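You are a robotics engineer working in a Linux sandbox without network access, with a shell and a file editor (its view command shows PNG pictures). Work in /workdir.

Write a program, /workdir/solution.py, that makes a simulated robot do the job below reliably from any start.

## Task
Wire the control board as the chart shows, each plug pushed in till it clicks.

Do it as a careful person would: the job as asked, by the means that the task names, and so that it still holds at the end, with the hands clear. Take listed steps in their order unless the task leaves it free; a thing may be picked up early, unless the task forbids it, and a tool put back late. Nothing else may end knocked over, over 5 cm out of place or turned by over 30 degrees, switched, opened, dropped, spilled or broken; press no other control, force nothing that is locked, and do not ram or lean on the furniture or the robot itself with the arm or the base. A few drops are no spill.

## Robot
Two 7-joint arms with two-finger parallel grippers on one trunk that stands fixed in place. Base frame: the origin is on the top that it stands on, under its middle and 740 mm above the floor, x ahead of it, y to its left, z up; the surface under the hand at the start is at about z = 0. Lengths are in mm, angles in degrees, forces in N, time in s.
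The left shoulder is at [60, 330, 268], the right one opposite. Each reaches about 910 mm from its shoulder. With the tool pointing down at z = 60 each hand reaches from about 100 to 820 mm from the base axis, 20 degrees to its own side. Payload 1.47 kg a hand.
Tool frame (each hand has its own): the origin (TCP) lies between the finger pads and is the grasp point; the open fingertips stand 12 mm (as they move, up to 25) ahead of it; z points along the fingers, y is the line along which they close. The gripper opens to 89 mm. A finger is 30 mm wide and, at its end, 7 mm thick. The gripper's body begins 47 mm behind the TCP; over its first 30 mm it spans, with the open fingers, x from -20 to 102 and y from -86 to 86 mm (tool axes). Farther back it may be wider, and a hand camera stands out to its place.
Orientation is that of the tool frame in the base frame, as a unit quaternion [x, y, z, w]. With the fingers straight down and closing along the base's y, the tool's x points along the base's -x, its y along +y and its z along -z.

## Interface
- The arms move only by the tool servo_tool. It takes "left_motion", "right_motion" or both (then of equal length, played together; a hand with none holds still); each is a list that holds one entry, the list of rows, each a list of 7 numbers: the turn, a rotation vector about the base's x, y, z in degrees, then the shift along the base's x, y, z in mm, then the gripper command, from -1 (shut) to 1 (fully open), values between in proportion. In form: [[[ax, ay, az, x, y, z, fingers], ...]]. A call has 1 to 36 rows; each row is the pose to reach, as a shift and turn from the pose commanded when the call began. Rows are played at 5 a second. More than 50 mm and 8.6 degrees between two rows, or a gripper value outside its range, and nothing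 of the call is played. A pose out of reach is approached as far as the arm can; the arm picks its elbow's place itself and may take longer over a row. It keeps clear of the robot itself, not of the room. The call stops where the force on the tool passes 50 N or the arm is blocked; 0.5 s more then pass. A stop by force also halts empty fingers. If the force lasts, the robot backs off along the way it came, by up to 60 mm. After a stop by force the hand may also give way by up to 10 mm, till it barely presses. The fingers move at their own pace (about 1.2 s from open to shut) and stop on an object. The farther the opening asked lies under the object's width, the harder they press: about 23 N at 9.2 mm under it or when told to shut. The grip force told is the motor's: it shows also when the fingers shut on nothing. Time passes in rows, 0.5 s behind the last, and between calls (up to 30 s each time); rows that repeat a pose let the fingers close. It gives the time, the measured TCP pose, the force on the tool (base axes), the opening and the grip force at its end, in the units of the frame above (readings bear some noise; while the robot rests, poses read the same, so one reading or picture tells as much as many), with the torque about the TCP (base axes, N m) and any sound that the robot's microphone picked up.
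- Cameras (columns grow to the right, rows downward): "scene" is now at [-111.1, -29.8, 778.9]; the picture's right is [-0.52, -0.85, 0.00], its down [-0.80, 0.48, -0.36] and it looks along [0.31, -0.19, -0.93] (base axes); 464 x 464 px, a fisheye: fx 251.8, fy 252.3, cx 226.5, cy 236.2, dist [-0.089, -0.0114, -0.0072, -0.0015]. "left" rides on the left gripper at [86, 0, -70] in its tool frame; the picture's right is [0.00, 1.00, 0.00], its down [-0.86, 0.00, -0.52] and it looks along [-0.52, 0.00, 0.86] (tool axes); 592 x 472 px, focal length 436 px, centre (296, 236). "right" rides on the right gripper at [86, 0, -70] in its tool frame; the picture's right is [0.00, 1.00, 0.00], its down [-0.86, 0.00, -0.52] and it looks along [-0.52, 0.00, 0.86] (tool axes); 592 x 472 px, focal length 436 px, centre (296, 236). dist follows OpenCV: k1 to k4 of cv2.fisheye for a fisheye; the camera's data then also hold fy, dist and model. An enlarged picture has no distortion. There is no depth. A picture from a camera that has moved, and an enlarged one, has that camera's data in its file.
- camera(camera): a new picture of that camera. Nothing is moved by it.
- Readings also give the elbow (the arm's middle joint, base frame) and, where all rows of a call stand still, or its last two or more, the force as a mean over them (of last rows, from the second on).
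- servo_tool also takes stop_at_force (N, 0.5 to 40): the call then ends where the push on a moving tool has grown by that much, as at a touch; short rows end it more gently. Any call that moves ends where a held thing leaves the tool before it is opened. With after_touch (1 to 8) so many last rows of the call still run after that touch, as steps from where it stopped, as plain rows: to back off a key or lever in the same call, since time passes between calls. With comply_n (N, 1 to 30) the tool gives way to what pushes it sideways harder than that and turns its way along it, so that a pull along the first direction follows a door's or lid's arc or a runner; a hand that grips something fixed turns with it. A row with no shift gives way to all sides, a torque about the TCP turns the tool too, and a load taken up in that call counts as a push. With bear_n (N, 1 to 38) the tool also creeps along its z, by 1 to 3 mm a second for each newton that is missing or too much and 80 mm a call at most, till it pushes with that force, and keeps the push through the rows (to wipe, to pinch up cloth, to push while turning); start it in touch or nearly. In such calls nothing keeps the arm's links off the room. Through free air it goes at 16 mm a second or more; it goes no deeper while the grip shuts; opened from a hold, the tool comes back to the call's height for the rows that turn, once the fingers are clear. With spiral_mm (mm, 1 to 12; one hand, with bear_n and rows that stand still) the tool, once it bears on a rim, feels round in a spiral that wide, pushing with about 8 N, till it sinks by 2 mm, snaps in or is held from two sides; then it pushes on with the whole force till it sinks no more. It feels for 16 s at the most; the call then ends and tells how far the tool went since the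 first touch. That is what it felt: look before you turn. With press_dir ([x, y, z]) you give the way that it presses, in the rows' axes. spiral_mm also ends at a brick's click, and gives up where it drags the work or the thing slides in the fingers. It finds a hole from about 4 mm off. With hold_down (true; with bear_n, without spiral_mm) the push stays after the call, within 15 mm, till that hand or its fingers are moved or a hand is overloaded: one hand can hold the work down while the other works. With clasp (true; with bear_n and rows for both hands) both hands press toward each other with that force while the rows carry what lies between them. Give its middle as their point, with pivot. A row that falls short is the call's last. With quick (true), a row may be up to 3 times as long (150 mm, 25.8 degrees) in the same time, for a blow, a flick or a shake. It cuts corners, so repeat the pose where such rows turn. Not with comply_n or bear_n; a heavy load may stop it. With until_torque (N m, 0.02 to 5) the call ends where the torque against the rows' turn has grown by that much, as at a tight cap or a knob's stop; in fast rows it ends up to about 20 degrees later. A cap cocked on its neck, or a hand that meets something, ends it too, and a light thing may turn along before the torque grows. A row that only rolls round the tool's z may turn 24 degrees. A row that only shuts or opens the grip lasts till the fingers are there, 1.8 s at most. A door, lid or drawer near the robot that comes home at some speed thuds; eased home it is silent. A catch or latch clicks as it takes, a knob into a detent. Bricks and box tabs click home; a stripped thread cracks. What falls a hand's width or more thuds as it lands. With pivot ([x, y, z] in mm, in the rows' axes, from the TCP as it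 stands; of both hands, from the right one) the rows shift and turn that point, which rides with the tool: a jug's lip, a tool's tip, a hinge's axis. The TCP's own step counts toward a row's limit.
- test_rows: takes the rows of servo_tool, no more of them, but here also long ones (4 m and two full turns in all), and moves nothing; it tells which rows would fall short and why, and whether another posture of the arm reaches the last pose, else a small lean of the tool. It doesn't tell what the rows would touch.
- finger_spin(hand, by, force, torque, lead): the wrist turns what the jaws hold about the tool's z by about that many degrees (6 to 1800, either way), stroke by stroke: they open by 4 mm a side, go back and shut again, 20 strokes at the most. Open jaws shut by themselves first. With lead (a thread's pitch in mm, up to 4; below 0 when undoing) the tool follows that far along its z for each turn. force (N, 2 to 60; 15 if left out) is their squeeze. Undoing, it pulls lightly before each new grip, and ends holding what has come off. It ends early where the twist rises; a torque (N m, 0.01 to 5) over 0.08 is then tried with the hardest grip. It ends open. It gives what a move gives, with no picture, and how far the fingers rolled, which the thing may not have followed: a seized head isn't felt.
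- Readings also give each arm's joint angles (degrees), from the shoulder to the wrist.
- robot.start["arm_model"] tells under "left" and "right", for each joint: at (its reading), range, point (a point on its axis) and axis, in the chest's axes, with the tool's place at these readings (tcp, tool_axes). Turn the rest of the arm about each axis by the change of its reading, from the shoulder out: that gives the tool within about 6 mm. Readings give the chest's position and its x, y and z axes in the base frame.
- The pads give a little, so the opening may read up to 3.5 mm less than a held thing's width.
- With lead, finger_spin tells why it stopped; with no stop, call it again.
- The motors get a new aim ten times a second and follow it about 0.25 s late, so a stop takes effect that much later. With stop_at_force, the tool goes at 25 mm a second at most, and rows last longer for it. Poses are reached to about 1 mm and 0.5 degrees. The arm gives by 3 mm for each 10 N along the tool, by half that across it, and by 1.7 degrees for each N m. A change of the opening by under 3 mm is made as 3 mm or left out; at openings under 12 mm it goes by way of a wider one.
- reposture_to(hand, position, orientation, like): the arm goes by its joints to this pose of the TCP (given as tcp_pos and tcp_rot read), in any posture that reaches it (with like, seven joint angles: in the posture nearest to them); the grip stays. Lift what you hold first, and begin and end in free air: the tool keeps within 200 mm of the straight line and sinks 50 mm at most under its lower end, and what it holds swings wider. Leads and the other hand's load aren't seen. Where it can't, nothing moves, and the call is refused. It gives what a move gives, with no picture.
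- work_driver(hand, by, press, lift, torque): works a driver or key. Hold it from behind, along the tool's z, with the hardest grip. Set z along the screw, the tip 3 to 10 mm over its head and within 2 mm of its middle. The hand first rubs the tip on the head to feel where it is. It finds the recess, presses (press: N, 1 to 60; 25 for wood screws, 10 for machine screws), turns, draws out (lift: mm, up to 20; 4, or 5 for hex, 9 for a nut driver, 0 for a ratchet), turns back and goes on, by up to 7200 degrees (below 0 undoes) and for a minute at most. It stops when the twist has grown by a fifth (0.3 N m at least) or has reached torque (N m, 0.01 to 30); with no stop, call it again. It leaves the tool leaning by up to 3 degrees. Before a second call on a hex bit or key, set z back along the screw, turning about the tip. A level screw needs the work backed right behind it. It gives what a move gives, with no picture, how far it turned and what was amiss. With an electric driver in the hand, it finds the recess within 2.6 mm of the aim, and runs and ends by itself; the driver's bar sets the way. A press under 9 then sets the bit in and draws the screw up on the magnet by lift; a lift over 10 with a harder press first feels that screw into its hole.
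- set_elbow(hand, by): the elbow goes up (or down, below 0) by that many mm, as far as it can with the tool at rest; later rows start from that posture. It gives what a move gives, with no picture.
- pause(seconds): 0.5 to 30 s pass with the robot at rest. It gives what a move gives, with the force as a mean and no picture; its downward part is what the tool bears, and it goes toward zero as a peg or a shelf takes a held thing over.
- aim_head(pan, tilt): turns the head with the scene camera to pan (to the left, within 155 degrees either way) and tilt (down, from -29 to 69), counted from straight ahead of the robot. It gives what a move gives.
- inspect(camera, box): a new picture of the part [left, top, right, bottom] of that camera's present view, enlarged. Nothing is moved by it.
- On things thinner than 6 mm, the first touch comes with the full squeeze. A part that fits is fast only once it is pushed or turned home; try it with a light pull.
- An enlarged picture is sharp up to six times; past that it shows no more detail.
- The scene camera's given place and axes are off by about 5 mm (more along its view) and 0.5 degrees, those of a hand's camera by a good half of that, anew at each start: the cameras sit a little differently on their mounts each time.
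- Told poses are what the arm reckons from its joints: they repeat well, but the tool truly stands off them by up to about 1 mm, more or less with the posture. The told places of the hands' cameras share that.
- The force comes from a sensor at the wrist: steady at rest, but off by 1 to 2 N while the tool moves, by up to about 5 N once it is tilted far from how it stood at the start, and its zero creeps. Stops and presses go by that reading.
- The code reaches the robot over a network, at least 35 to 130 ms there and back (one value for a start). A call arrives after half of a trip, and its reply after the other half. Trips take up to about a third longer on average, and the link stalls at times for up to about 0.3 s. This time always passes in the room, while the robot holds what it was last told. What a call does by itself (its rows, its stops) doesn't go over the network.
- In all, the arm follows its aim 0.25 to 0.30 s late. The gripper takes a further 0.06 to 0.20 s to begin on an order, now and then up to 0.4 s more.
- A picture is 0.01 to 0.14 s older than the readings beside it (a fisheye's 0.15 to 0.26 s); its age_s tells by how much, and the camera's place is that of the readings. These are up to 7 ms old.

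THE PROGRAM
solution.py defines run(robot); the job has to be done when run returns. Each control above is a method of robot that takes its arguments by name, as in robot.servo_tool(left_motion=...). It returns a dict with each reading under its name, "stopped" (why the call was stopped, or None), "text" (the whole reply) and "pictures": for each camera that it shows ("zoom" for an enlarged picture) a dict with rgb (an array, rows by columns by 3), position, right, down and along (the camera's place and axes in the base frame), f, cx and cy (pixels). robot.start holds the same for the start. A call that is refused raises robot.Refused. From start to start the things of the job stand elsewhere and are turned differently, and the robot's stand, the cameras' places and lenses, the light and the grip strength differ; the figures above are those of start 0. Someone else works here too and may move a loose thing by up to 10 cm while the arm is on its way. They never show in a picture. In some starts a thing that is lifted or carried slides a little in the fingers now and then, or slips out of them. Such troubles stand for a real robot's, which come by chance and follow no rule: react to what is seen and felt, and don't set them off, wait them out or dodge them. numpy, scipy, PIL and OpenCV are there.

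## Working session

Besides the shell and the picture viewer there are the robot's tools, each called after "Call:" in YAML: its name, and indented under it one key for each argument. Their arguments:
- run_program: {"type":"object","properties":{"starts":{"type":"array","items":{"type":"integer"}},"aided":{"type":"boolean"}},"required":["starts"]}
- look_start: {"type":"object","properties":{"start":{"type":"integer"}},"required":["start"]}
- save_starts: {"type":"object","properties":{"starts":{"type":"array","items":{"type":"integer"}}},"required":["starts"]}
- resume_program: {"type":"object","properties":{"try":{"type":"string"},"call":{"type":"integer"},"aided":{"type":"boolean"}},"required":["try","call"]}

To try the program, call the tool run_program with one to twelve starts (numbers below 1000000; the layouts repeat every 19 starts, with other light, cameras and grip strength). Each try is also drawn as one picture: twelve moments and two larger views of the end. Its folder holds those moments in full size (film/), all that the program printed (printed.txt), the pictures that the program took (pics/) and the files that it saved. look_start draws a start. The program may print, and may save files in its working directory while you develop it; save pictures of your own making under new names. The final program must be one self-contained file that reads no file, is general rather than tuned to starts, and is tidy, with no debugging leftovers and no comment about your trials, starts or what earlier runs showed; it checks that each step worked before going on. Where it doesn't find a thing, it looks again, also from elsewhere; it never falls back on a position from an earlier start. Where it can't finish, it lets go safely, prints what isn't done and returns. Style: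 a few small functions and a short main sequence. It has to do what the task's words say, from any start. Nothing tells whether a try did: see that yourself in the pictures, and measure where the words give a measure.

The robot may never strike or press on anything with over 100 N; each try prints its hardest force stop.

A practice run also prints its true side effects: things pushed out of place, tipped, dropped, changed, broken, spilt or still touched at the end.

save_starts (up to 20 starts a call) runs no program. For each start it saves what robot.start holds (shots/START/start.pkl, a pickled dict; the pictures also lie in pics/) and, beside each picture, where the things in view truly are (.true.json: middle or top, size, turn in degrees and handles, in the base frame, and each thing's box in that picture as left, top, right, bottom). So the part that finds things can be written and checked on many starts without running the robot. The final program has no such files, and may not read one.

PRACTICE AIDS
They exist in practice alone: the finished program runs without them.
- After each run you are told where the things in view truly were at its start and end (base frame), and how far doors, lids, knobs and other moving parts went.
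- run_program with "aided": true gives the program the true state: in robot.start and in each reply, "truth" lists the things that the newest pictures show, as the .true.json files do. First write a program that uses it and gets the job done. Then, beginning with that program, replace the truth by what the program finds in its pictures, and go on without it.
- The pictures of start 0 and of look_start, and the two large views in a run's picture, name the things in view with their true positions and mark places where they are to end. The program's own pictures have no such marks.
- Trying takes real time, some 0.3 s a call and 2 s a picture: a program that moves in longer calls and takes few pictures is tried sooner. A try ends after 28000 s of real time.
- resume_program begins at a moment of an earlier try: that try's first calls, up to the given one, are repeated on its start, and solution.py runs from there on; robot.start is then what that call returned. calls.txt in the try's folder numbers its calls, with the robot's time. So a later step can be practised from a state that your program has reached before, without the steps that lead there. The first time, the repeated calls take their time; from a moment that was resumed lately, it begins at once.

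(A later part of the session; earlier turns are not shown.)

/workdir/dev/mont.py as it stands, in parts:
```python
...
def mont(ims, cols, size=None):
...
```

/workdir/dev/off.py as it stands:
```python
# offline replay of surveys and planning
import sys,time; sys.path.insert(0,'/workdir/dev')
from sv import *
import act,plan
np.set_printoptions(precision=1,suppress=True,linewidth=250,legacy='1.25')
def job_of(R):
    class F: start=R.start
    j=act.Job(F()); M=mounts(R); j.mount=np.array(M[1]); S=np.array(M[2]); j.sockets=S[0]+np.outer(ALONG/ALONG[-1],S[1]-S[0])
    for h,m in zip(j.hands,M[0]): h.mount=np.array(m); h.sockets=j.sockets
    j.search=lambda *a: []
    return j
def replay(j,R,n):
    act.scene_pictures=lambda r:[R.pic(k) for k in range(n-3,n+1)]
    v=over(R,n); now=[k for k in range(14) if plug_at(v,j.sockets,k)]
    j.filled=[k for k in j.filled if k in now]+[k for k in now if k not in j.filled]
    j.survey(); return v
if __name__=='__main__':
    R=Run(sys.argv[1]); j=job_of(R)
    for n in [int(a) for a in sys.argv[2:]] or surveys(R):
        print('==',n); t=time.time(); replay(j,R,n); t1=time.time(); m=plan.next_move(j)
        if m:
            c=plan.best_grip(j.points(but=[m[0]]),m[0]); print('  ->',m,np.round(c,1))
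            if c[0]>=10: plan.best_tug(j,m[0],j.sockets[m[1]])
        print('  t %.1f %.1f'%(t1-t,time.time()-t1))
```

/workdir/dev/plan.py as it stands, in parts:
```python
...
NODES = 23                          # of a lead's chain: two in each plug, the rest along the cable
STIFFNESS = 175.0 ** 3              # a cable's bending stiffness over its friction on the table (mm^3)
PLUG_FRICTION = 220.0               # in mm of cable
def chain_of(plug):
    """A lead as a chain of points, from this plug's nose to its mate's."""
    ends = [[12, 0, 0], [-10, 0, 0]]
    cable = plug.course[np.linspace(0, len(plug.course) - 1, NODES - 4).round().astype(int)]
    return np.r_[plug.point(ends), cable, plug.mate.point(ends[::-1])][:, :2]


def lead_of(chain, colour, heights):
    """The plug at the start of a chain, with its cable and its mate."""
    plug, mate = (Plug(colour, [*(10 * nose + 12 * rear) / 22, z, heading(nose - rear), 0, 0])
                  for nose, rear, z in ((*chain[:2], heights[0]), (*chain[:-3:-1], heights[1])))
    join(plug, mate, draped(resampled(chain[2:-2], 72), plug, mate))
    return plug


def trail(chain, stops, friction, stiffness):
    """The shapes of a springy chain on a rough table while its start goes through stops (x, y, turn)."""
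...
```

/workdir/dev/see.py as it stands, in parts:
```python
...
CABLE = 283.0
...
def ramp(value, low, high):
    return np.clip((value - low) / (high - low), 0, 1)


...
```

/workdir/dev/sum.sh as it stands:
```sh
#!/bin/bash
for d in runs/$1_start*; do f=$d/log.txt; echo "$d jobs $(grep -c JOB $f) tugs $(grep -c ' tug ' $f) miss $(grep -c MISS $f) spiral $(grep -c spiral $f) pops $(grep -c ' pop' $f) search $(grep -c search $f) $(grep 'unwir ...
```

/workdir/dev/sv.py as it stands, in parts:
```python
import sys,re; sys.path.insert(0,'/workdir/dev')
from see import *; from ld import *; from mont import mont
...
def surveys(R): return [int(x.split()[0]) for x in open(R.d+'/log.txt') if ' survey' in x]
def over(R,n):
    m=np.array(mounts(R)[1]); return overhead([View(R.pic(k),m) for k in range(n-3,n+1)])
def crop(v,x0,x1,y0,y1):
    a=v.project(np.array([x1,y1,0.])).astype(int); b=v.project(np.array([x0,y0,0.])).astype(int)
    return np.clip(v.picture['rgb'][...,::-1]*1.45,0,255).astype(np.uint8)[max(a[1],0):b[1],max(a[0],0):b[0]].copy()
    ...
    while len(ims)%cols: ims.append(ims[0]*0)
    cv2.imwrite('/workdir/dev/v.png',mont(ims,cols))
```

Call:
run_program:
  starts: [30,32,33,34,35,36,37]

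```text
start 30: the program ran to its end; ended at 740 s after 526 calls; force stops 0; side effects: none; picture: runs/018_start30/film.png
truly, at the start (base frame, mm): blue network lead middle [258.0, 236.0, 3.0]; blue network plug middle [331.0, 289.0, 6.0], turned -67.0 degrees; blue network plug middle [349.0, 251.0, 6.0], turned -67.0 degrees; orange lamp lead middle [281.0, 159.0, 3.0]; orange lamp plug middle [367.0, 191.0, 6.0], turned -84.0 degrees; orange lamp plug middle [369.0, 148.0, 6.0], turned -84.0 degrees; yellow bus lead middle [228.0, 26.0, 3.0]; yellow bus plug middle [313.0, 55.0, 6.0], turned -84.0 degrees; yellow bus plug middle [318.0, 13.0, 6.0], turned -85.0 degrees; yellow bus lead middle [304.0, 69.0, 3.0]; yellow bus plug middle [394.0, 62.0, 6.0], turned -108.0 degrees; yellow bus plug middle [380.0, 22.0, 6.0], turned -108.0 degrees; yellow bus lead middle [278.0, -57.0, 3.0]; yellow bus plug middle [365.0, -38.0, 6.0], turned -91.0 degrees; yellow bus plug middle [365.0, -80.0, 6.0], turned -91.0 degrees; yellow bus lead middle [233.0, -168.0, 3.0]
truly, at the end (base frame, mm): blue network lead middle [353.0, 236.0, 17.0]; blue network plug middle [440.0, 182.0, 27.0], turned -90.0 degrees; orange lamp lead middle [352.0, 188.0, 15.0]; orange lamp plug middle [439.0, 231.0, 27.0], turned -89.0 degrees; orange lamp plug middle [439.0, 145.0, 27.0], turned -90.0 degrees; yellow bus lead middle [352.0, 91.0, 16.0]; yellow bus plug middle [438.0, 108.0, 27.0], turned -90.0 degrees; yellow bus plug middle [438.0, 66.0, 27.0], turned -90.0 degrees; yellow bus lead middle [353.0, -25.0, 18.0]; yellow bus plug middle [438.0, 30.0, 27.0], turned -89.0 degrees; yellow bus plug middle [438.0, -80.0, 27.0], turned -90.0 degrees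; yellow bus lead middle [354.0, -61.0, 15.0]; yellow bus plug middle [438.0, -7.0, 27.0], turned -90.0 degrees; yellow bus plug middle [438.0, -115.0, 27.0], turned -91.0 degrees; yellow bus lead middle [354.0, -97.0, 16.0]; yellow bus plug middle [438.0, -43.0, 27.0], turned -89.0 degrees
 526 unwired []
real 476 cpu 60

start 32: the program ran to its end; ended at 701 s after 526 calls; force stops 0; side effects: none; picture: runs/018_start32/film.png
truly, at the start (base frame, mm): blue network lead middle [202.0, 266.0, 3.0]; orange lamp lead middle [301.0, 232.0, 3.0]; orange lamp plug middle [389.0, 251.0, 6.0], turned -91.0 degrees; orange lamp plug middle [388.0, 209.0, 6.0], turned -91.0 degrees; yellow bus lead middle [318.0, 149.0, 3.0]; yellow bus plug middle [407.0, 160.0, 6.0], turned -97.0 degrees; yellow bus plug middle [402.0, 118.0, 6.0], turned -97.0 degrees; yellow bus lead middle [293.0, 69.0, 3.0]; yellow bus plug middle [382.0, 78.0, 6.0], turned -98.0 degrees; yellow bus plug middle [377.0, 36.0, 6.0], turned -98.0 degrees; yellow bus lead middle [297.0, -35.0, 3.0]; yellow bus plug middle [385.0, -13.0, 6.0], turned -88.0 degrees; yellow bus plug middle [383.0, -52.0, 6.0], turned -88.0 degrees; yellow bus lead middle [292.0, -114.0, 3.0]; yellow bus plug middle [375.0, -101.0, 6.0], turned -95.0 degrees; yellow bus plug middle [383.0, -131.0, 6.0], turned -90.0 degrees
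truly, at the end (base frame, mm): blue network lead middle [353.0, 286.0, 16.0]; blue network plug middle [440.0, 232.0, 27.0], turned -90.0 degrees; orange lamp lead middle [353.0, 238.0, 14.0]; orange lamp plug middle [439.0, 195.0, 27.0], turned -90.0 degrees; yellow bus lead middle [352.0, 138.0, 15.0]; yellow bus plug middle [438.0, 158.0, 27.0], turned -90.0 degrees; yellow bus plug middle [438.0, 116.0, 27.0], turned -91.0 degrees; yellow bus lead middle [353.0, 26.0, 15.0]; yellow bus plug middle [438.0, 80.0, 27.0], turned -90.0 degrees; yellow bus plug middle [438.0, -30.0, 26.0], turned -91.0 degrees; yellow bus lead middle [354.0, -12.0, 14.0]; yellow bus plug middle [438.0, 43.0, 27.0], turned -90.0 degrees; yellow bus plug middle [438.0, -66.0, 27.0], turned -90.0 degrees; yellow bus lead middle [353.0, -47.0, 17.0]; yellow bus plug middle [438.0, 7.0, 27.0], turned -90.0 degrees; yellow bus plug middle [438.0, -103.0, 27.0], turned -90.0 degrees
 526 unwired []
real 463 cpu 56

start 33: the program ran to its end; ended at 856 s after 619 calls; force stops 0; side effects: none; picture: runs/018_start33/film.png
truly, at the start (base frame, mm): blue network lead middle [242.0, 242.0, 3.0]; orange lamp lead middle [234.0, 158.0, 3.0]; yellow bus lead middle [258.0, 85.0, 3.0]; yellow bus lead middle [257.0, -41.0, 5.0]; yellow bus lead middle [258.0, -72.0, 23.0]; yellow bus lead middle [180.0, -141.0, 3.0]; yellow bus lead middle [205.0, -292.0, 3.0]; wiring chart middle [625.0, 82.0, 133.0], turned -89.0 degrees; red roller middle [295.0, -418.0, 18.0], turned -90.0 degrees; white middle plate middle [420.0, -470.0, 15.0], turned -80.0 degrees; red roller middle [247.0, -418.0, 18.0], turned -90.0 degrees; red roller middle [295.0, -466.0, 18.0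], turned -90.0 degrees
truly, at the end (base frame, mm): blue network lead middle [303.0, 236.0, 16.0]; blue network plug middle [390.0, 182.0, 27.0], turned -90.0 degrees; orange lamp lead middle [302.0, 188.0, 13.0]; orange lamp plug middle [388.0, 231.0, 26.0], turned -90.0 degrees; orange lamp plug middle [389.0, 145.0, 27.0], turned -90.0 degrees; yellow bus lead middle [302.0, 87.0, 15.0]; yellow bus plug middle [388.0, 108.0, 27.0], turned -90.0 degrees; yellow bus plug middle [388.0, 66.0, 27.0], turned -90.0 degrees; yellow bus lead middle [304.0, -33.0, 14.0]; yellow bus plug middle [388.0, 30.0, 27.0], turned -89.0 degrees; yellow bus plug middle [388.0, -80.0, 27.0], turned -90.0 degrees; yellow bus lead middle [305.0, -51.0, 16.0]; yellow bus plug middle [388.0, -7.0, 27.0], turned -90.0 degrees; yellow bus plug middle [388.0, -116.0, 27.0], turned -90.0 degrees; yellow bus lead middle [303.0, -97.0, 18.0]; yellow bus plug middle [388.0, -43.0, 27.0], turned -90.0 degrees
 619 unwired []
real 562 cpu 77

start 34: the program ran to its end; ended at 1181 s after 835 calls; force stops 0; side effects: none; picture: runs/018_start34/film.png
truly, at the start (base frame, mm): blue network lead middle [227.0, 293.0, 3.0]; blue network plug middle [318.0, 303.0, 6.0], turned -97.0 degrees; blue network plug middle [313.0, 261.0, 6.0], turned -97.0 degrees; orange lamp lead middle [190.0, 160.0, 3.0]; yellow bus lead middle [197.0, 84.0, 4.0]; yellow bus lead middle [194.0, 34.0, 4.0]; yellow bus lead middle [177.0, -55.0, 3.0]; yellow bus lead middle [183.0, -182.0, 3.0]; yellow bus lead middle [272.0, -203.0, 3.0]; yellow bus plug middle [359.0, -171.0, 6.0], turned -93.0 degrees; yellow bus plug middle [357.0, -213.0, 6.0], turned -93.0 degrees; wiring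 chart middle [620.0, 39.0, 133.0], turned -92.0 degrees; red roller middle [295.0, -418.0, 18.0], turned -90.0 degrees; white middle plate middle [420.0, -470.0, 15.0], turned -80.0 degrees; red roller middle [247.0, -418.0, 18.0], turned -90.0 degrees; red roller middle [295.0, -466.0, 18.0], turned -90.0 degrees
truly, at the end (base frame, mm): blue network lead middle [303.0, 236.0, 16.0]; blue network plug middle [390.0, 182.0, 27.0], turned -90.0 degrees; orange lamp lead middle [303.0, 188.0, 15.0]; orange lamp plug middle [389.0, 231.0, 27.0], turned -90.0 degrees; orange lamp plug middle [389.0, 145.0, 27.0], turned -90.0 degrees; yellow bus lead middle [306.0, 74.0, 18.0]; yellow bus plug middle [388.0, 108.0, 27.0], turned -89.0 degrees; yellow bus plug middle [378.0, 98.0, 10.0], turned -53.0 degrees; yellow bus lead middle [306.0, -7.0, 21.0]; yellow bus plug middle [388.0, 66.0, 27.0], turned -89.0 degrees; yellow bus plug middle [388.0, -80.0, 27.0], turned -91.0 degrees; yellow bus lead middle [341.0, -110.0, 64.0]; yellow bus plug middle [388.0, -43.0, 28.0], turned -90.0 degrees; yellow bus plug middle [388.0, -153.0, 27.0], turned -90.0 degrees; yellow bus lead middle [183.0, -182.0, 3.0]; yellow bus plug middle [256.0, -130.0, 6.0], turned -68.0 degrees
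 835 unwired [(6, 9), (7, 10)]
real 785 cpu 106

start 35: the program ran to its end; ended at 742 s after 526 calls; force stops 0; side effects: none; picture: runs/018_start35/film.png
truly, at the start (base frame, mm): blue network lead middle [229.0, 255.0, 3.0]; orange lamp lead middle [189.0, 100.0, 3.0]; yellow bus lead middle [206.0, 5.0, 3.0]; yellow bus lead middle [199.0, -39.0, 5.0]; yellow bus lead middle [248.0, -147.0, 3.0]; yellow bus plug middle [327.0, -104.0, 6.0], turned -75.0 degrees; yellow bus plug middle [338.0, -144.0, 6.0], turned -75.0 degrees; yellow bus lead middle [242.0, -218.0, 3.0]; yellow bus plug middle [330.0, -197.0, 6.0], turned -90.0 degrees; yellow bus plug middle [329.0, -239.0, 6.0], turned -90.0 degrees; yellow bus lead middle [224.0, -285.0, 3.0]; wiring chart middle [626.0, -53.0, 133.0], turned -90.0 degrees; white middle plate middle [420.0, -520.0, 15.0], turned -80.0 degrees; left roller board middle [270.0, -515.0, 5.0], turned -90.0 degrees; red roller middle [247.0, -564.0, 18.0], turned -90.0 degrees
truly, at the end (base frame, mm): blue network lead middle [303.0, 186.0, 17.0]; blue network plug middle [390.0, 132.0, 27.0], turned -90.0 degrees; orange lamp lead middle [302.0, 138.0, 15.0]; orange lamp plug middle [389.0, 181.0, 27.0], turned -90.0 degrees; orange lamp plug middle [389.0, 95.0, 27.0], turned -90.0 degrees; yellow bus lead middle [302.0, 37.0, 15.0]; yellow bus plug middle [388.0, 58.0, 27.0], turned -90.0 degrees; yellow bus plug middle [388.0, 16.0, 27.0], turned -90.0 degrees; yellow bus lead middle [304.0, -72.0, 16.0]; yellow bus plug middle [388.0, -20.0, 27.0], turned -90.0 degrees; yellow bus plug middle [388.0, -130.0, 27.0], turned -90.0 degrees; yellow bus lead middle [304.0, -147.0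, 14.0]; yellow bus plug middle [388.0, -93.0, 27.0], turned -90.0 degrees; yellow bus plug middle [388.0, -203.0, 27.0], turned -90.0 degrees; yellow bus lead middle [315.0, -117.0, 20.0]; yellow bus plug middle [388.0, -166.0, 27.0], turned -90.0 degrees
 526 unwired []
real 497 cpu 61

start 36: the program ran to its end; ended at 829 s after 571 calls; force stops 0; side effects: none; picture: runs/018_start36/film.png
truly, at the start (base frame, mm): blue network lead middle [292.0, 293.0, 3.0]; blue network plug middle [364.0, 312.0, 6.0], turned -62.0 degrees; blue network plug middle [383.0, 275.0, 6.0], turned -62.0 degrees; orange lamp lead middle [234.0, 266.0, 3.0]; orange lamp plug middle [323.0, 249.0, 6.0], turned -114.0 degrees; orange lamp plug middle [306.0, 211.0, 6.0], turned -114.0 degrees; yellow bus lead middle [248.0, 131.0, 3.0]; yellow bus plug middle [334.0, 158.0, 6.0], turned -87.0 degrees; yellow bus plug middle [336.0, 116.0, 6.0], turned -86.0 degrees; yellow bus lead middle [314.0, 83.0, 3.0]; yellow bus plug middle [406.0, 93.0, 6.0], turned -107.0 degrees; yellow bus plug middle [394.0, 53.0, 6.0], turned -107.0 degrees; yellow bus lead middle [286.0, -22.0, 3.0]; yellow bus plug middle [371.0, 8.0, 6.0], turned -84.0 degrees; yellow bus plug middle [375.0, -34.0, 6.0], turned -84.0 degrees; yellow bus lead middle [318.0, -103.0, 3.0]
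truly, at the end (base frame, mm): blue network lead middle [359.0, 306.0, 15.0]; blue network plug middle [440.0, 232.0, 27.0], turned -90.0 degrees; orange lamp lead middle [352.0, 239.0, 17.0]; orange lamp plug middle [439.0, 195.0, 27.0], turned -90.0 degrees; yellow bus lead middle [352.0, 137.0, 15.0]; yellow bus plug middle [438.0, 158.0, 27.0], turned -90.0 degrees; yellow bus plug middle [438.0, 116.0, 27.0], turned -90.0 degrees; yellow bus lead middle [355.0, 24.0, 15.0]; yellow bus plug middle [438.0, 80.0, 27.0], turned -90.0 degrees; yellow bus plug middle [438.0, -29.0, 27.0], turned -90.0 degrees; yellow bus lead middle [354.0, -48.0, 15.0]; yellow bus plug middle [438.0, 7.0, 27.0], turned -89.0 degrees; yellow bus plug middle [438.0, -103.0, 27.0], turned -90.0 degrees; yellow bus lead middle [352.0, -167.0, 13.0]; yellow bus plug middle [438.0, -139.0, 27.0], turned -90.0 degrees; yellow bus plug middle [438.0, -200.0, 26.0], turned -92.0 degrees
 571 unwired []
real 551 cpu 65

start 37: the program ran to its end; ended at 742 s after 571 calls; force stops 0; side effects: none; picture: runs/018_start37/film.png
truly, at the start (base frame, mm): blue network lead middle [238.0, 278.0, 3.0]; orange lamp lead middle [184.0, 156.0, 3.0]; yellow bus lead middle [263.0, 110.0, 3.0]; yellow bus plug middle [353.0, 113.0, 6.0], turned -101.0 degrees; yellow bus plug middle [345.0, 72.0, 6.0], turned -101.0 degrees; yellow bus lead middle [194.0, 8.0, 3.0]; yellow bus lead middle [268.0, -59.0, 3.0]; yellow bus plug middle [357.0, -53.0, 6.0], turned -99.0 degrees; yellow bus plug middle [350.0, -94.0, 6.0], turned -99.0 degrees; yellow bus lead middle [263.0, -138.0, 3.0]; yellow bus plug middle [353.0, -140.0, 6.0], turned -104.0 degrees; yellow bus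 lead middle [261.0, -335.0, 3.0]; wiring chart middle [605.0, -32.0, 133.0], turned -88.0 degrees; white middle plate middle [420.0, -470.0, 15.0], turned -80.0 degrees
truly, at the end (base frame, mm): blue network lead middle [303.0, 236.0, 16.0]; blue network plug middle [390.0, 182.0, 27.0], turned -90.0 degrees; orange lamp lead middle [302.0, 188.0, 14.0]; orange lamp plug middle [389.0, 231.0, 27.0], turned -90.0 degrees; orange lamp plug middle [389.0, 145.0, 27.0], turned -90.0 degrees; yellow bus lead middle [302.0, 87.0, 15.0]; yellow bus plug middle [388.0, 108.0, 27.0], turned -90.0 degrees; yellow bus plug middle [388.0, 66.0, 27.0], turned -90.0 degrees; yellow bus lead middle [304.0, -24.0, 16.0]; yellow bus plug middle [388.0, 30.0, 27.0], turned -90.0 degrees; yellow bus plug middle [388.0, -80.0, 27.0], turned -90.0 degrees; yellow bus lead middle [304.0, -60.0, 14.0]; yellow bus plug middle [388.0, -7.0, 27.0], turned -90.0 degrees; yellow bus plug middle [388.0, -116.0, 27.0], turned -90.0 degrees; yellow bus lead middle [303.0, -97.0, 17.0]; yellow bus plug middle [388.0, -43.0, 27.0], turned -90.0 degrees
 571 unwired []
real 500 cpu 63
```

```bash
cd /workdir; cat > dev/firsts.py <<'E'
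import sys,glob; sys.path.insert(0,'/workdir/dev')
from sv import *
ims=[]
ds=sorted([d for b in sys.argv[1].split(',') for d in glob.glob(f'runs/{b}_start*')],key=lambda d:int(d.split('start')[1])%19)
which=int(sys.argv[2]) if len(sys.argv)>2 else 0
for d in ds:
    R=Run(d); im=crop(over(R,surveys(R)[which]),20,500,-500,540); im=cv2.resize(im,None,fx=.5,fy=.5,interpolation=cv2.INTER_AREA)
    cv2.putText(im,d.split('start')[1],(3,im.shape[0]-6),0,.7,(0,0,255),2); ims.append(im)
while len(ims)%3: ims.append(ims[0]*0)
cv2.imwrite('/workdir/dev/v.png',mont(ims,3))
E
python3 dev/firsts.py 016,017,018; dev/sum.sh 018
```

```text
runs/018_start30 jobs 15 tugs 1 miss 0 spiral 0 pops 0 search 0  526 unwired [] real 476 cpu 60
runs/018_start32 jobs 14 tugs 0 miss 2 spiral 2 pops 0 search 0  526 unwired [] real 463 cpu 56
runs/018_start33 jobs 19 tugs 4 miss 0 spiral 0 pops 1 search 0  619 unwired [] real 562 cpu 77
       362 SETBACK a cable drew tight
       444 SETBACK the fingers did not shut on it
       459 SETBACK the fingers did not shut on it
runs/018_start34 jobs 28 tugs 8 miss 2 spiral 2 pops 9 search 0  835 unwired [(6, 9), (7, 10)] real 785 cpu 106
       435 SETBACK a cable drew tight
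       480 SETBACK the fingers met something
       527 SETBACK the fingers met something
       574 SETBACK the fingers met something
       659 SETBACK the fingers met something
       703 SETBACK the fingers met something
       750 SETBACK the fingers met something
       794 SETBACK the fingers met something
runs/018_start35 jobs 15 tugs 1 miss 0 spiral 0 pops 0 search 0  526 unwired [] real 497 cpu 61
runs/018_start36 jobs 17 tugs 3 miss 1 spiral 1 pops 0 search 0  571 unwired [] real 551 cpu 65
       497 SETBACK the fingers did not shut on it
       512 SETBACK the fingers did not shut on it
runs/018_start37 jobs 16 tugs 1 miss 1 spiral 1 pops 1 search 0  571 unwired [] real 500 cpu 63
```

View /workdir/dev/v.png

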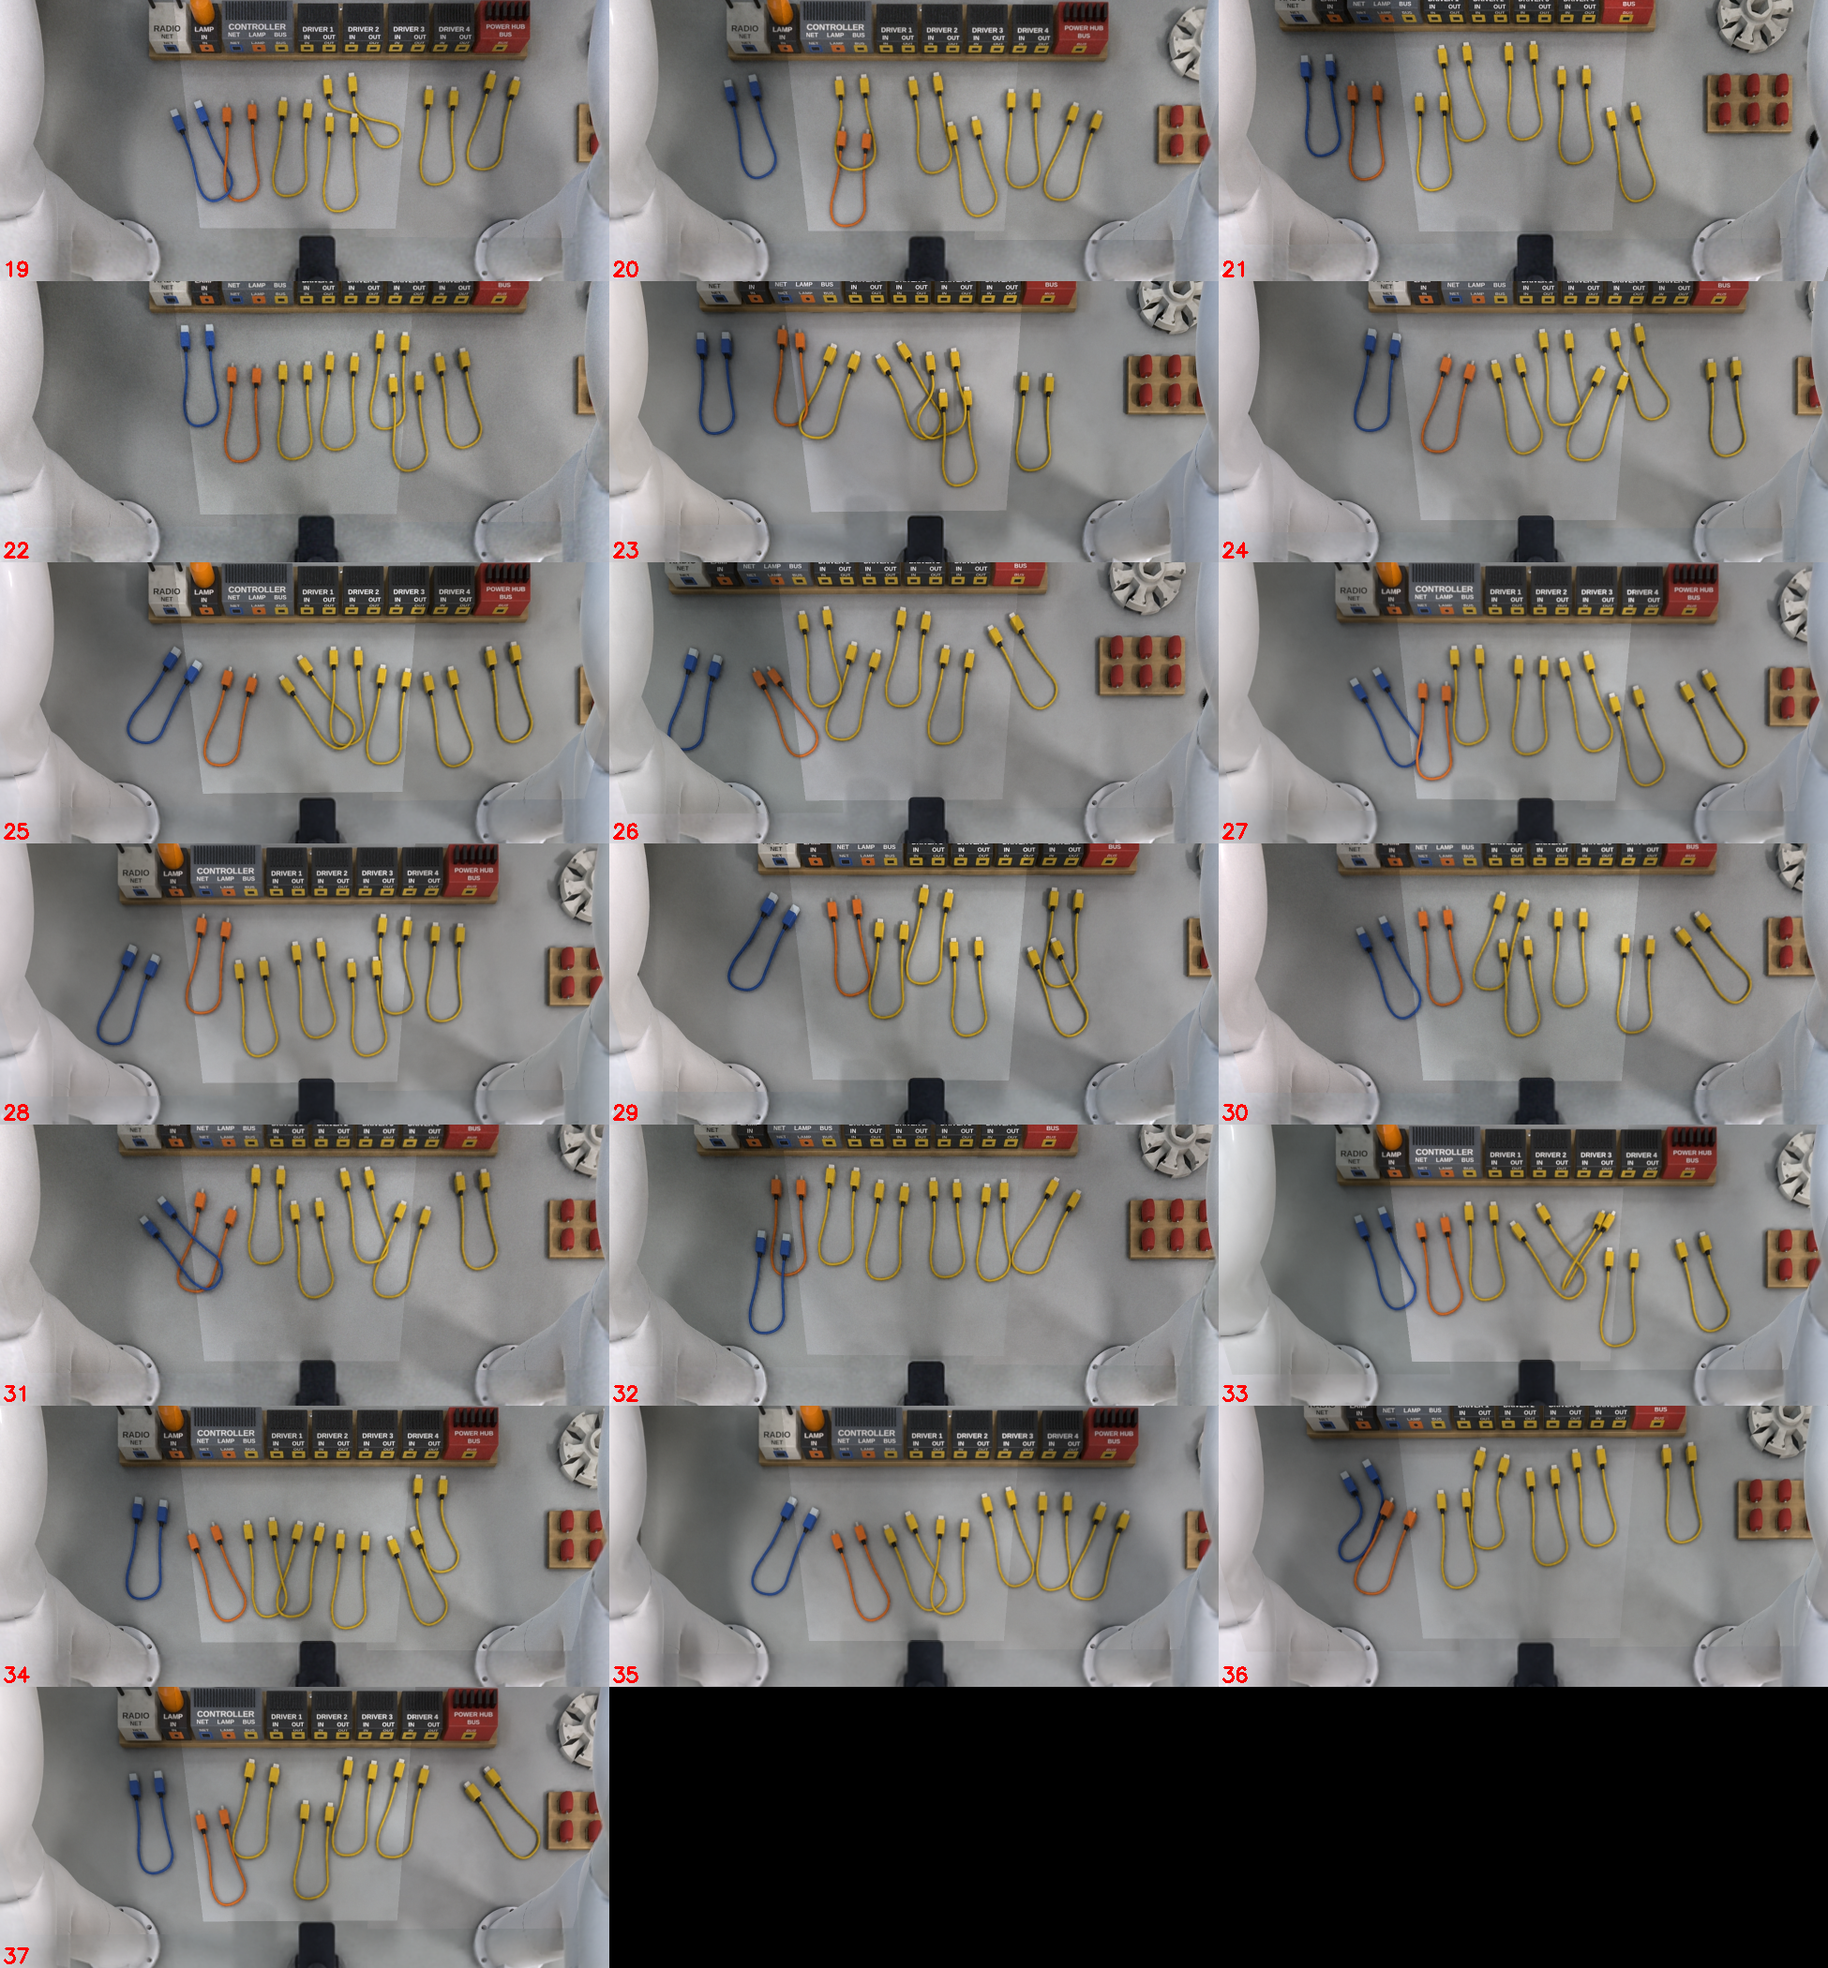

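```bash
cd /workdir; grep -E "JOB|tug|SETB|!!|seen" runs/018_start34/log.txt | cut -c1-230 | sed -n '1,48p'; grep -n "pop" runs/018_start33/log.txt runs/018_start37/log.txt runs/017_start24/log.txt
```

```text
  47   seen (310,261,-6)-(315,303,-6)/3 (264,208,20)-(278,169,20)/3 (272,-172,13)-(255,-129,21)/4 (356,-213,-4)-(358,-171,-4)/4 (277,-3,-12)-(280,33,-14)/4 (286,73,6)-(280,115,8)/4 (264,-39,-3)-(262,-81,-4)/3 [] 14
  47 JOB orange[264.3, 208.9, 6.0, 20.6, 0.0, 0.0]/1.00 -> 1 cost 0.0 back 7
  79   seen (315,303,-6)-(310,261,-6)/15 1-(342,150,-33)/4 (272,-171,12)-(255,-129,21)/4 (356,-212,-3)-(358,-171,-4)/4 (277,-3,-12)-(280,33,-14)/3 (286,73,6)-(280,115,8)/4 (264,-39,-3)-(262,-81,-4)/3 [] 14
  79 JOB orange[342.1, 150.9, 6.0, -33.3, 0.0, -0.0]/1.00 -> 3 cost 0.0 back 7
 114   seen (310,261,-6)-(315,303,-6)/4 1-3/7 (271,-169,18)-(255,-129,21)/4 (356,-212,-3)-(358,-171,-4)/4 (286,73,6)-(280,115,8)/3 (277,-3,-12)-(280,33,-14)/3 (264,-39,-4)-(262,-81,-4)/3 [] 14
 114 JOB blue[310.4, 261.6, 6.0, -6.3, 0.0, 0.0]/1.00 -> 2 cost 0.0 back 7
 148   seen 2-(326,296,46)/3 1-3/11 (272,-171,12)-(255,-129,21)/4 (356,-212,-3)-(358,-171,-4)/4 (277,-3,-12)-(280,33,-14)/4 (280,115,8)-(286,73,6)/3 (264,-39,-3)-(262,-81,-4)/4 [] 14
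 148 JOB blue[326.6, 296.2, 6.0, 46.8, -0.0, -0.0]/1.00 -> 0 cost 0.0 back 7
 181   seen 2-0/5 1-3/9 (271,-171,13)-(255,-129,21)/4 (356,-212,-3)-(358,-171,-4)/4 (280,115,8)-(286,73,6)/4 (277,-3,-12)-(280,33,-14)/4 (264,-39,-3)-(262,-81,-4)/3 [] 14
 181 JOB yellow[356.3, -212.9, 6.0, -3.5, -0.0, -0.0]/1.00 -> 13 cost 0.0 back 7
 213   seen 2-0/5 1-3/9 13-(360,-172,17)/4 (277,-3,-12)-(280,33,-14)/4 (271,-168,21)-(255,-129,21)/4 (280,115,8)-(286,73,6)/3 (264,-39,-4)-(262,-81,-4)/3 [] 14
 213 JOB yellow[360.0, -173.0, 6.0, 17.2, -0.0, -0.0]/0.99 -> 12 cost 0.0 back 7
 246   seen 2-0/5 1-3/9 13-12/6 (255,-129,21)-(271,-168,21)/4 (277,-3,-12)-(280,33,-14)/3 (280,115,8)-(286,73,6)/3 (264,-39,-3)-(262,-81,-4)/3 [] 14
 246 JOB yellow[264.6, -39.6, 6.0, -3.9, 0.0, -0.0]/0.98 -> 8 cost 0.0 back 7
 279   seen 2-0/5 1-3/9 13-12/6 8-(337,-127,-36)/4 (255,-129,21)-(271,-168,21)/4 (277,-3,-12)-(280,33,-14)/3 (286,73,6)-(280,115,8)/3 [] 14
 279 JOB yellow[337.6, -127.1, 6.0, -36.9, -0.0, 0.0]/1.00 -> 11 cost 0.0 back 7
 314   seen 2-0/5 1-3/8 13-12/5 8-11/4 (277,-3,-12)-(280,33,-14)/4 (271,-168,21)-(255,-129,22)/4 (280,115,8)-(286,73,6)/3 [] 14
 314 JOB yellow[280.8, 115.8, 6.0, 8.0, 0.0, 0.0]/0.99 -> 4 cost 0.0 back 7
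 346   seen 2-0/5 1-3/8 13-12/5 8-11/5 4-(306,12,-53)/4 (339,42,-27)-(277,-4,-44)/4 (271,-168,22)-(255,-129,21)/4 [] 14
 346 JOB yellow[306.8, 12.5, 6.0, -53.1, -0.0, -0.0]/0.99 -> 5 cost 0.0 back 7
      !! 375 servo_tool [] stopped in row 3 (left hand): it sank and bears again, or is held from two sides; the commanded pose None
 392   seen 2-0/5 1-3/8 13-12/6 8-11/4 4-5/10 (307,-41,-55)-(380,59,-24)/4 (271,-168,21)-(255,-129,21)/3 [] 14
 392 JOB yellow[307.4, -41.3, 6.0, -55.2, 0.0, 0.0]/1.00 -> 9 cost 1.9 back 15
 424   seen 2-0/5 1-3/9 13-12/5 8-11/30 4-5/10 9-(373,62,-160)/24 (271,-168,22)-(255,-129,21)/3 [] 14
 424 JOB yellow[373.5, 62.4, 6.0, -160.8, -0.0, -0.0]/0.76 -> 6 cost 42.0 back 7
 424   tug (63.5, 55.5, yellow[339.9, 20.4, 6.0, -158.0, 0.0, 0.0]/1.00, Tug(grip=array([319.1,  52. ,   2. ]), yaw=22.635859218307097, shift=array([-33.4, -43.7,   0. ]), twist=0, aloft=False))
      !! 432 servo_tool [] stopped in row 4 (left hand): the held thing left the tool; the commanded pose is now the measured o None
 435 SETBACK a cable drew tight
 444   seen 2-0/6 1-3/8 13-12/5 8-11/30 4-5/11 9-(370,66,176)/24 (255,-129,21)-(271,-168,21)/4 [yellow[385.3, 64.3, 27.0, 4.8, 0.0, -0.0]/0.86] 14
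 444 JOB yellow[385.3, 64.3, 27.0, 4.8, 0.0, -0.0]/0.86 -> 5 cost 0.0 back 7
      !! 456 servo_tool []  pop
 477   seen 2-0/5 1-3/9 13-12/5 8-11/30 4-5/10 9-(369,90,35)/2 (255,-129,21)-(271,-168,21)/4 [yellow[369.7, 90.3, 6.0, 35.5, -0.0, -0.0]/0.69] 14
 477 JOB yellow[369.7, 90.3, 6.0, 35.5, -0.0, -0.0]/0.69 -> 6 cost 20.3 back 10
 477   tug (51.4, 47.9, yellow[316.2, 78.3, 6.0, 35.1, 0.0, 0.0]/1.00, Tug(grip=array([339.5,  65.4,   3.3]), yaw=42.38760601051802, shift=array([-53.7, -11.8,   0. ]), twist=0, aloft=False))
      !! 480 servo_tool [] stopped in row 9 (left hand): the force on the tool changed by as much as was asked; the commanded p None
 480 SETBACK the fingers met something
 488   seen 2-0/5 1-3/8 13-12/6 8-11/30 4-5/8 9-(375,85,152)/25 (255,-129,21)-(271,-168,21)/4 [yellow[382.1, 65.2, 27.0, 1.1, 0.0, 0.0]/0.99, yellow[375.5, 85.9, 6.0, 152.8, 0.0, 0.0]/0.65] 14
 488 JOB yellow[382.1, 65.2, 27.0, 1.1, 0.0, 0.0]/0.99 -> 5 cost 5.5 back 7
      !! 500 servo_tool []  pop
 524   seen 2-0/5 1-3/9 13-12/6 8-11/30 4-5/6 9-(383,91,32)/2 (255,-129,21)-(271,-168,21)/4 [yellow[383.1, 91.6, 6.0, 32.4, -0.0, -0.0]/0.68] 14
 524 JOB yellow[383.1, 91.6, 6.0, 32.4, -0.0, -0.0]/0.68 -> 6 cost 30.0 back 7
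 524   tug (56.6, 52.3, yellow[328.9, 82.9, 6.0, 32.0, 0.0, 0.0]/1.00, Tug(grip=array([351. ,  68.7,   3.4]), yaw=38.84741314045769, shift=array([-54.3,  -8.5,   0. ]), twist=0, aloft=False))
      !! 527 servo_tool [] stopped in row 8 (left hand): the force on the tool changed by as much as was asked; the commanded p None
 527 SETBACK the fingers met something
 535   seen 2-0/5 1-3/8 13-12/5 8-11/30 4-5/6 9-(377,86,34)/3 (255,-129,21)-(271,-168,21)/4 [yellow[381.8, 64.0, 27.0, 4.5, 0.0, 0.0]/0.84] 14
 535 JOB yellow[381.8, 64.0, 27.0, 4.5, 0.0, 0.0]/0.84 -> 5 cost 11.0 back 7
      !! 547 servo_tool []  pop
 571   seen 2-0/5 1-3/9 13-12/6 8-11/30 4-5/5 9-(378,90,-161)/30 (271,-168,22)-(255,-129,21)/4 [yellow[378.6, 90.7, 6.0, -162.0, 0.0, 0.0]/0.61] 14
runs/018_start33/log.txt:102:      !! 383 servo_tool []  pop
runs/018_start37/log.txt:116:      !! 443 servo_tool []  pop
runs/017_start24/log.txt:129:      !! 480 servo_tool [] stopped in row 28 (right hand): the force on the tool changed by as much as was asked; the commanded pop
runs/017_start24/log.txt:162:      !! 581 servo_tool [] stopped in row 8 (right hand): the force on the tool changed by as much as was asked; the commanded  pop
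```

```bash
cd /workdir; python3 dev/sv.py runs/018_start34 4 "(100,440,-200,180)" 1.1 314 346 392 424
```

```text
(no output)
```

View /workdir/dev/v.png

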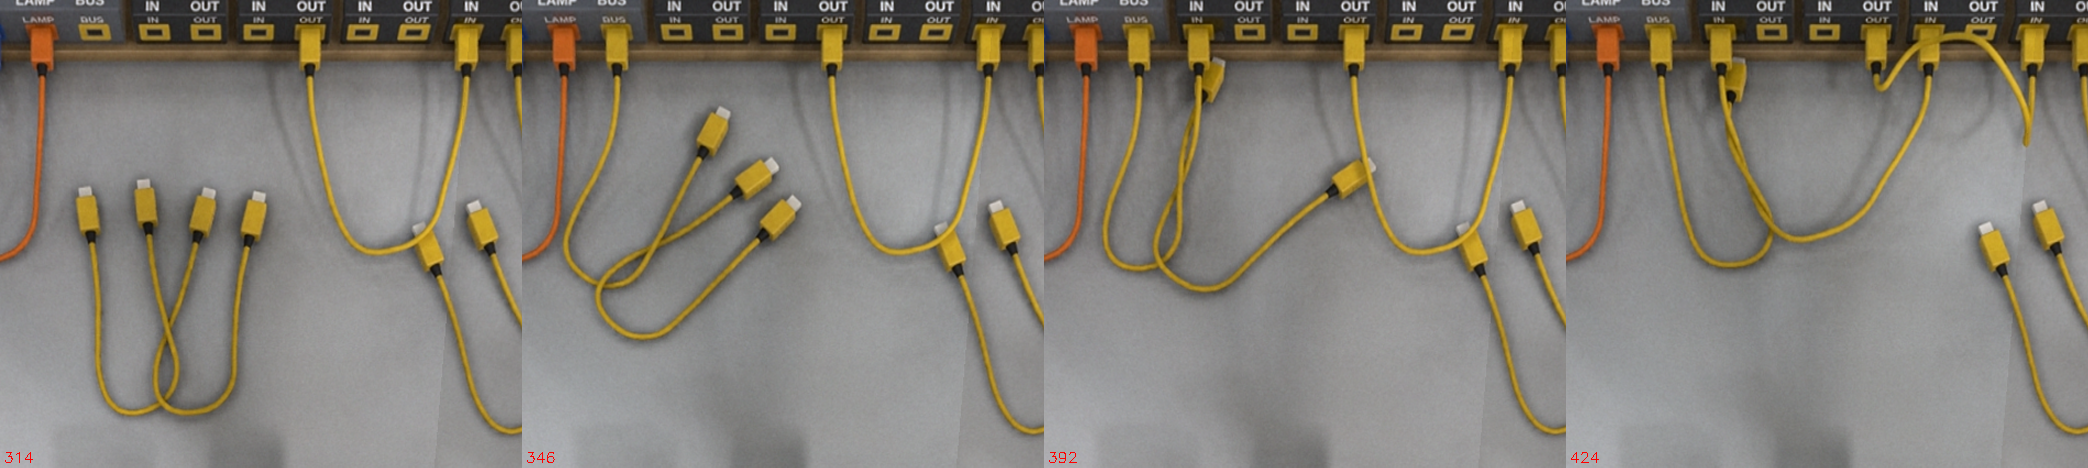

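```bash
cd /workdir; cp dev/plan.py dev/plan_dp.py; cp dev/act.py dev/act_dp.py; cp dev/see.py dev/see_dp.py
cat > dev/q2.py <<'E'
import sys,time; sys.path.insert(0,'/workdir/dev')
from off import *
from plan import *
R=Run('runs/017_start27'); j=job_of(R); replay(j,R,47)
lead=[p for p in j.plugs if abs(p.middle[1]-28)<5][0]   # left plug
def drag2(chain,way,lifted=118):
    link = CABLE / (NODES - 5)
    pts=[[*chain[0],0]]+way
    stops=np.concatenate([np.linspace(a,b,7)[1:] for a,b in zip(pts,pts[1:])])
    friction = np.full(NODES, link); friction[:2], friction[-2:] = PLUG_FRICTION / 2, PLUG_FRICTION*0.5
    friction *= ramp(link * abs(np.arange(NODES) - 2), lifted - 30, lifted + 30)
    stiffness = np.full(NODES, STIFFNESS / link); stiffness[:3] = stiffness[-3:] = 30 * STIFFNESS / link
    return trail(chain, stops, friction[1:], stiffness[:-1])
for name,p in (('leading',lead),('trailing',lead.mate)):
  c=chain_of(p)
  for d in (30,70):
    for over,vx,vyaw in ((0,0,0),(40,0,0),(70,0,0),(100,0,0),(20,0,-25),(40,0,-25),(40,0,25),(0,0,-40),(40,-30,0),(40,30,0)):
        t=time.time(); s=drag2(c,[[c[0,0]+vx,c[0,1]+d+over,vyaw],[c[0,0],c[0,1]+d,0]]); m=lead_of(s[-1,::-1],'',(6,6))
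        print(name,d,(over,vx,vyaw),'mate moved',np.round(m.pose-p.mate.pose)[[0,1,3]],'apex',np.round(s[-1,11]-c[11]),'max apex',np.round((s[:,11,1]-c[11,1]).max()))
print(time.time()-t)
E
OMP_NUM_THREADS=1 python3 dev/q2.py
```

```text
survey
  seen (292,258,29)-(274,296,29)/14 (272,150,0)-(276,190,0)/4 (313,-50,13)-(324,-91,14)/4 (316,-14,-1)-(317,28,0)/4 (294,-294,27)-(274,-257,27)/3 (253,-134,17)-(266,-174,17)/4 (334,94,2)-(333,136,2)/4 [] 14
leading 30 (0, 0, 0) mate moved [ -2.   3. -11.] apex [ 0. 24.] max apex 24.0
leading 30 (40, 0, 0) mate moved [-11.  19. -12.] apex [-3. 46.] max apex 59.0
leading 30 (70, 0, 0) mate moved [-9. 36. -3.] apex [-3. 49.] max apex 91.0
leading 30 (100, 0, 0) mate moved [-4. 55.  9.] apex [-1. 42.] max apex 123.0
leading 30 (20, 0, -25) mate moved [-14.  27.  -9.] apex [-4. 53.] max apex 100.0
leading 30 (40, 0, -25) mate moved [-9. 37. -3.] apex [-3. 49.] max apex 121.0
leading 30 (40, 0, 25) mate moved [  2.   4. -10.] apex [ 2. 19.] max apex 22.0
leading 30 (0, 0, -40) mate moved [-16.  27. -10.] apex [-4. 57.] max apex 115.0
leading 30 (40, -30, 0) mate moved [-17.  21. -12.] apex [-4. 54.] max apex 63.0
leading 30 (40, 30, 0) mate moved [ -1.  15. -10.] apex [ 0. 31.] max apex 70.0
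leading 70 (0, 0, 0) mate moved [-12.  20. -23.] apex [-1. 64.] max apex 64.0
leading 70 (40, 0, 0) mate moved [-19.  48. -19.] apex [-4. 92.] max apex 102.0
leading 70 (70, 0, 0) mate moved [-13.  68.  -8.] apex [-4. 92.] max apex 134.0
leading 70 (100, 0, 0) mate moved [-5. 89.  5.] apex [-2. 84.] max apex 165.0
leading 70 (20, 0, -25) mate moved [-20.  57. -16.] apex [-4. 98.] max apex 142.0
leading 70 (40, 0, -25) mate moved [-13.  68.  -8.] apex [-4. 93.] max apex 163.0
leading 70 (40, 0, 25) mate moved [ -5.  25. -19.] apex [ 1. 59.] max apex 59.0
leading 70 (0, 0, -40) mate moved [-22.  58. -17.] apex [ -4. 102.] max apex 158.0
leading 70 (40, -30, 0) mate moved [-26.  47. -21.] apex [-5. 99.] max apex 107.0
leading 70 (40, 30, 0) mate moved [ -6.  47. -14.] apex [-1. 74.] max apex 108.0
trailing 30 (0, 0, 0) mate moved [ -1.   2. -13.] apex [ 2. 30.] max apex 30.0
trailing 30 (40, 0, 0) mate moved [  1.  11. -14.] apex [ 3. 38.] max apex 73.0
trailing 30 (70, 0, 0) mate moved [ 2. 29. -4.] apex [ 1. 37.] max apex 105.0
trailing 30 (100, 0, 0) mate moved [ 1. 52.  7.] apex [ 1. 38.] max apex 136.0
trailing 30 (20, 0, -25) mate moved [  5.  12. -14.] apex [ 6. 43.] max apex 113.0
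trailing 30 (40, 0, -25) mate moved [ 5. 24. -8.] apex [ 4. 42.] max apex 135.0
trailing 30 (40, 0, 25) mate moved [ -1.   3. -11.] apex [ 1. 26.] max apex 26.0
trailing 30 (0, 0, -40) mate moved [  9.   7. -17.] apex [10. 49.] max apex 120.0
trailing 30 (40, -30, 0) mate moved [-4. 23. -5.] apex [-2. 28.] max apex 77.0
trailing 30 (40, 30, 0) mate moved [ 11.  11. -14.] apex [10. 50.] max apex 73.0
trailing 70 (0, 0, 0) mate moved [ -6.  11. -31.] apex [ 6. 77.] max apex 77.0
trailing 70 (40, 0, 0) mate moved [ -1.  36. -22.] apex [ 4. 80.] max apex 115.0
trailing 70 (70, 0, 0) mate moved [ 1. 62. -8.] apex [ 2. 77.] max apex 146.0
trailing 70 (100, 0, 0) mate moved [ 1. 89.  5.] apex [ 1. 78.] max apex 176.0
trailing 70 (20, 0, -25) mate moved [  1.  39. -21.] apex [ 5. 82.] max apex 155.0
trailing 70 (40, 0, -25) mate moved [  3.  56. -12.] apex [ 4. 80.] max apex 175.0
trailing 70 (40, 0, 25) mate moved [ -4.  18. -25.] apex [ 4. 71.] max apex 71.0
trailing 70 (0, 0, -40) mate moved [  2.  32. -25.] apex [ 8. 86.] max apex 164.0
trailing 70 (40, -30, 0) mate moved [ -3.  49. -13.] apex [ 0. 72.] max apex 116.0
trailing 70 (40, 30, 0) mate moved [  6.  31. -24.] apex [12. 89.] max apex 117.0
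0.003176450729370117
```

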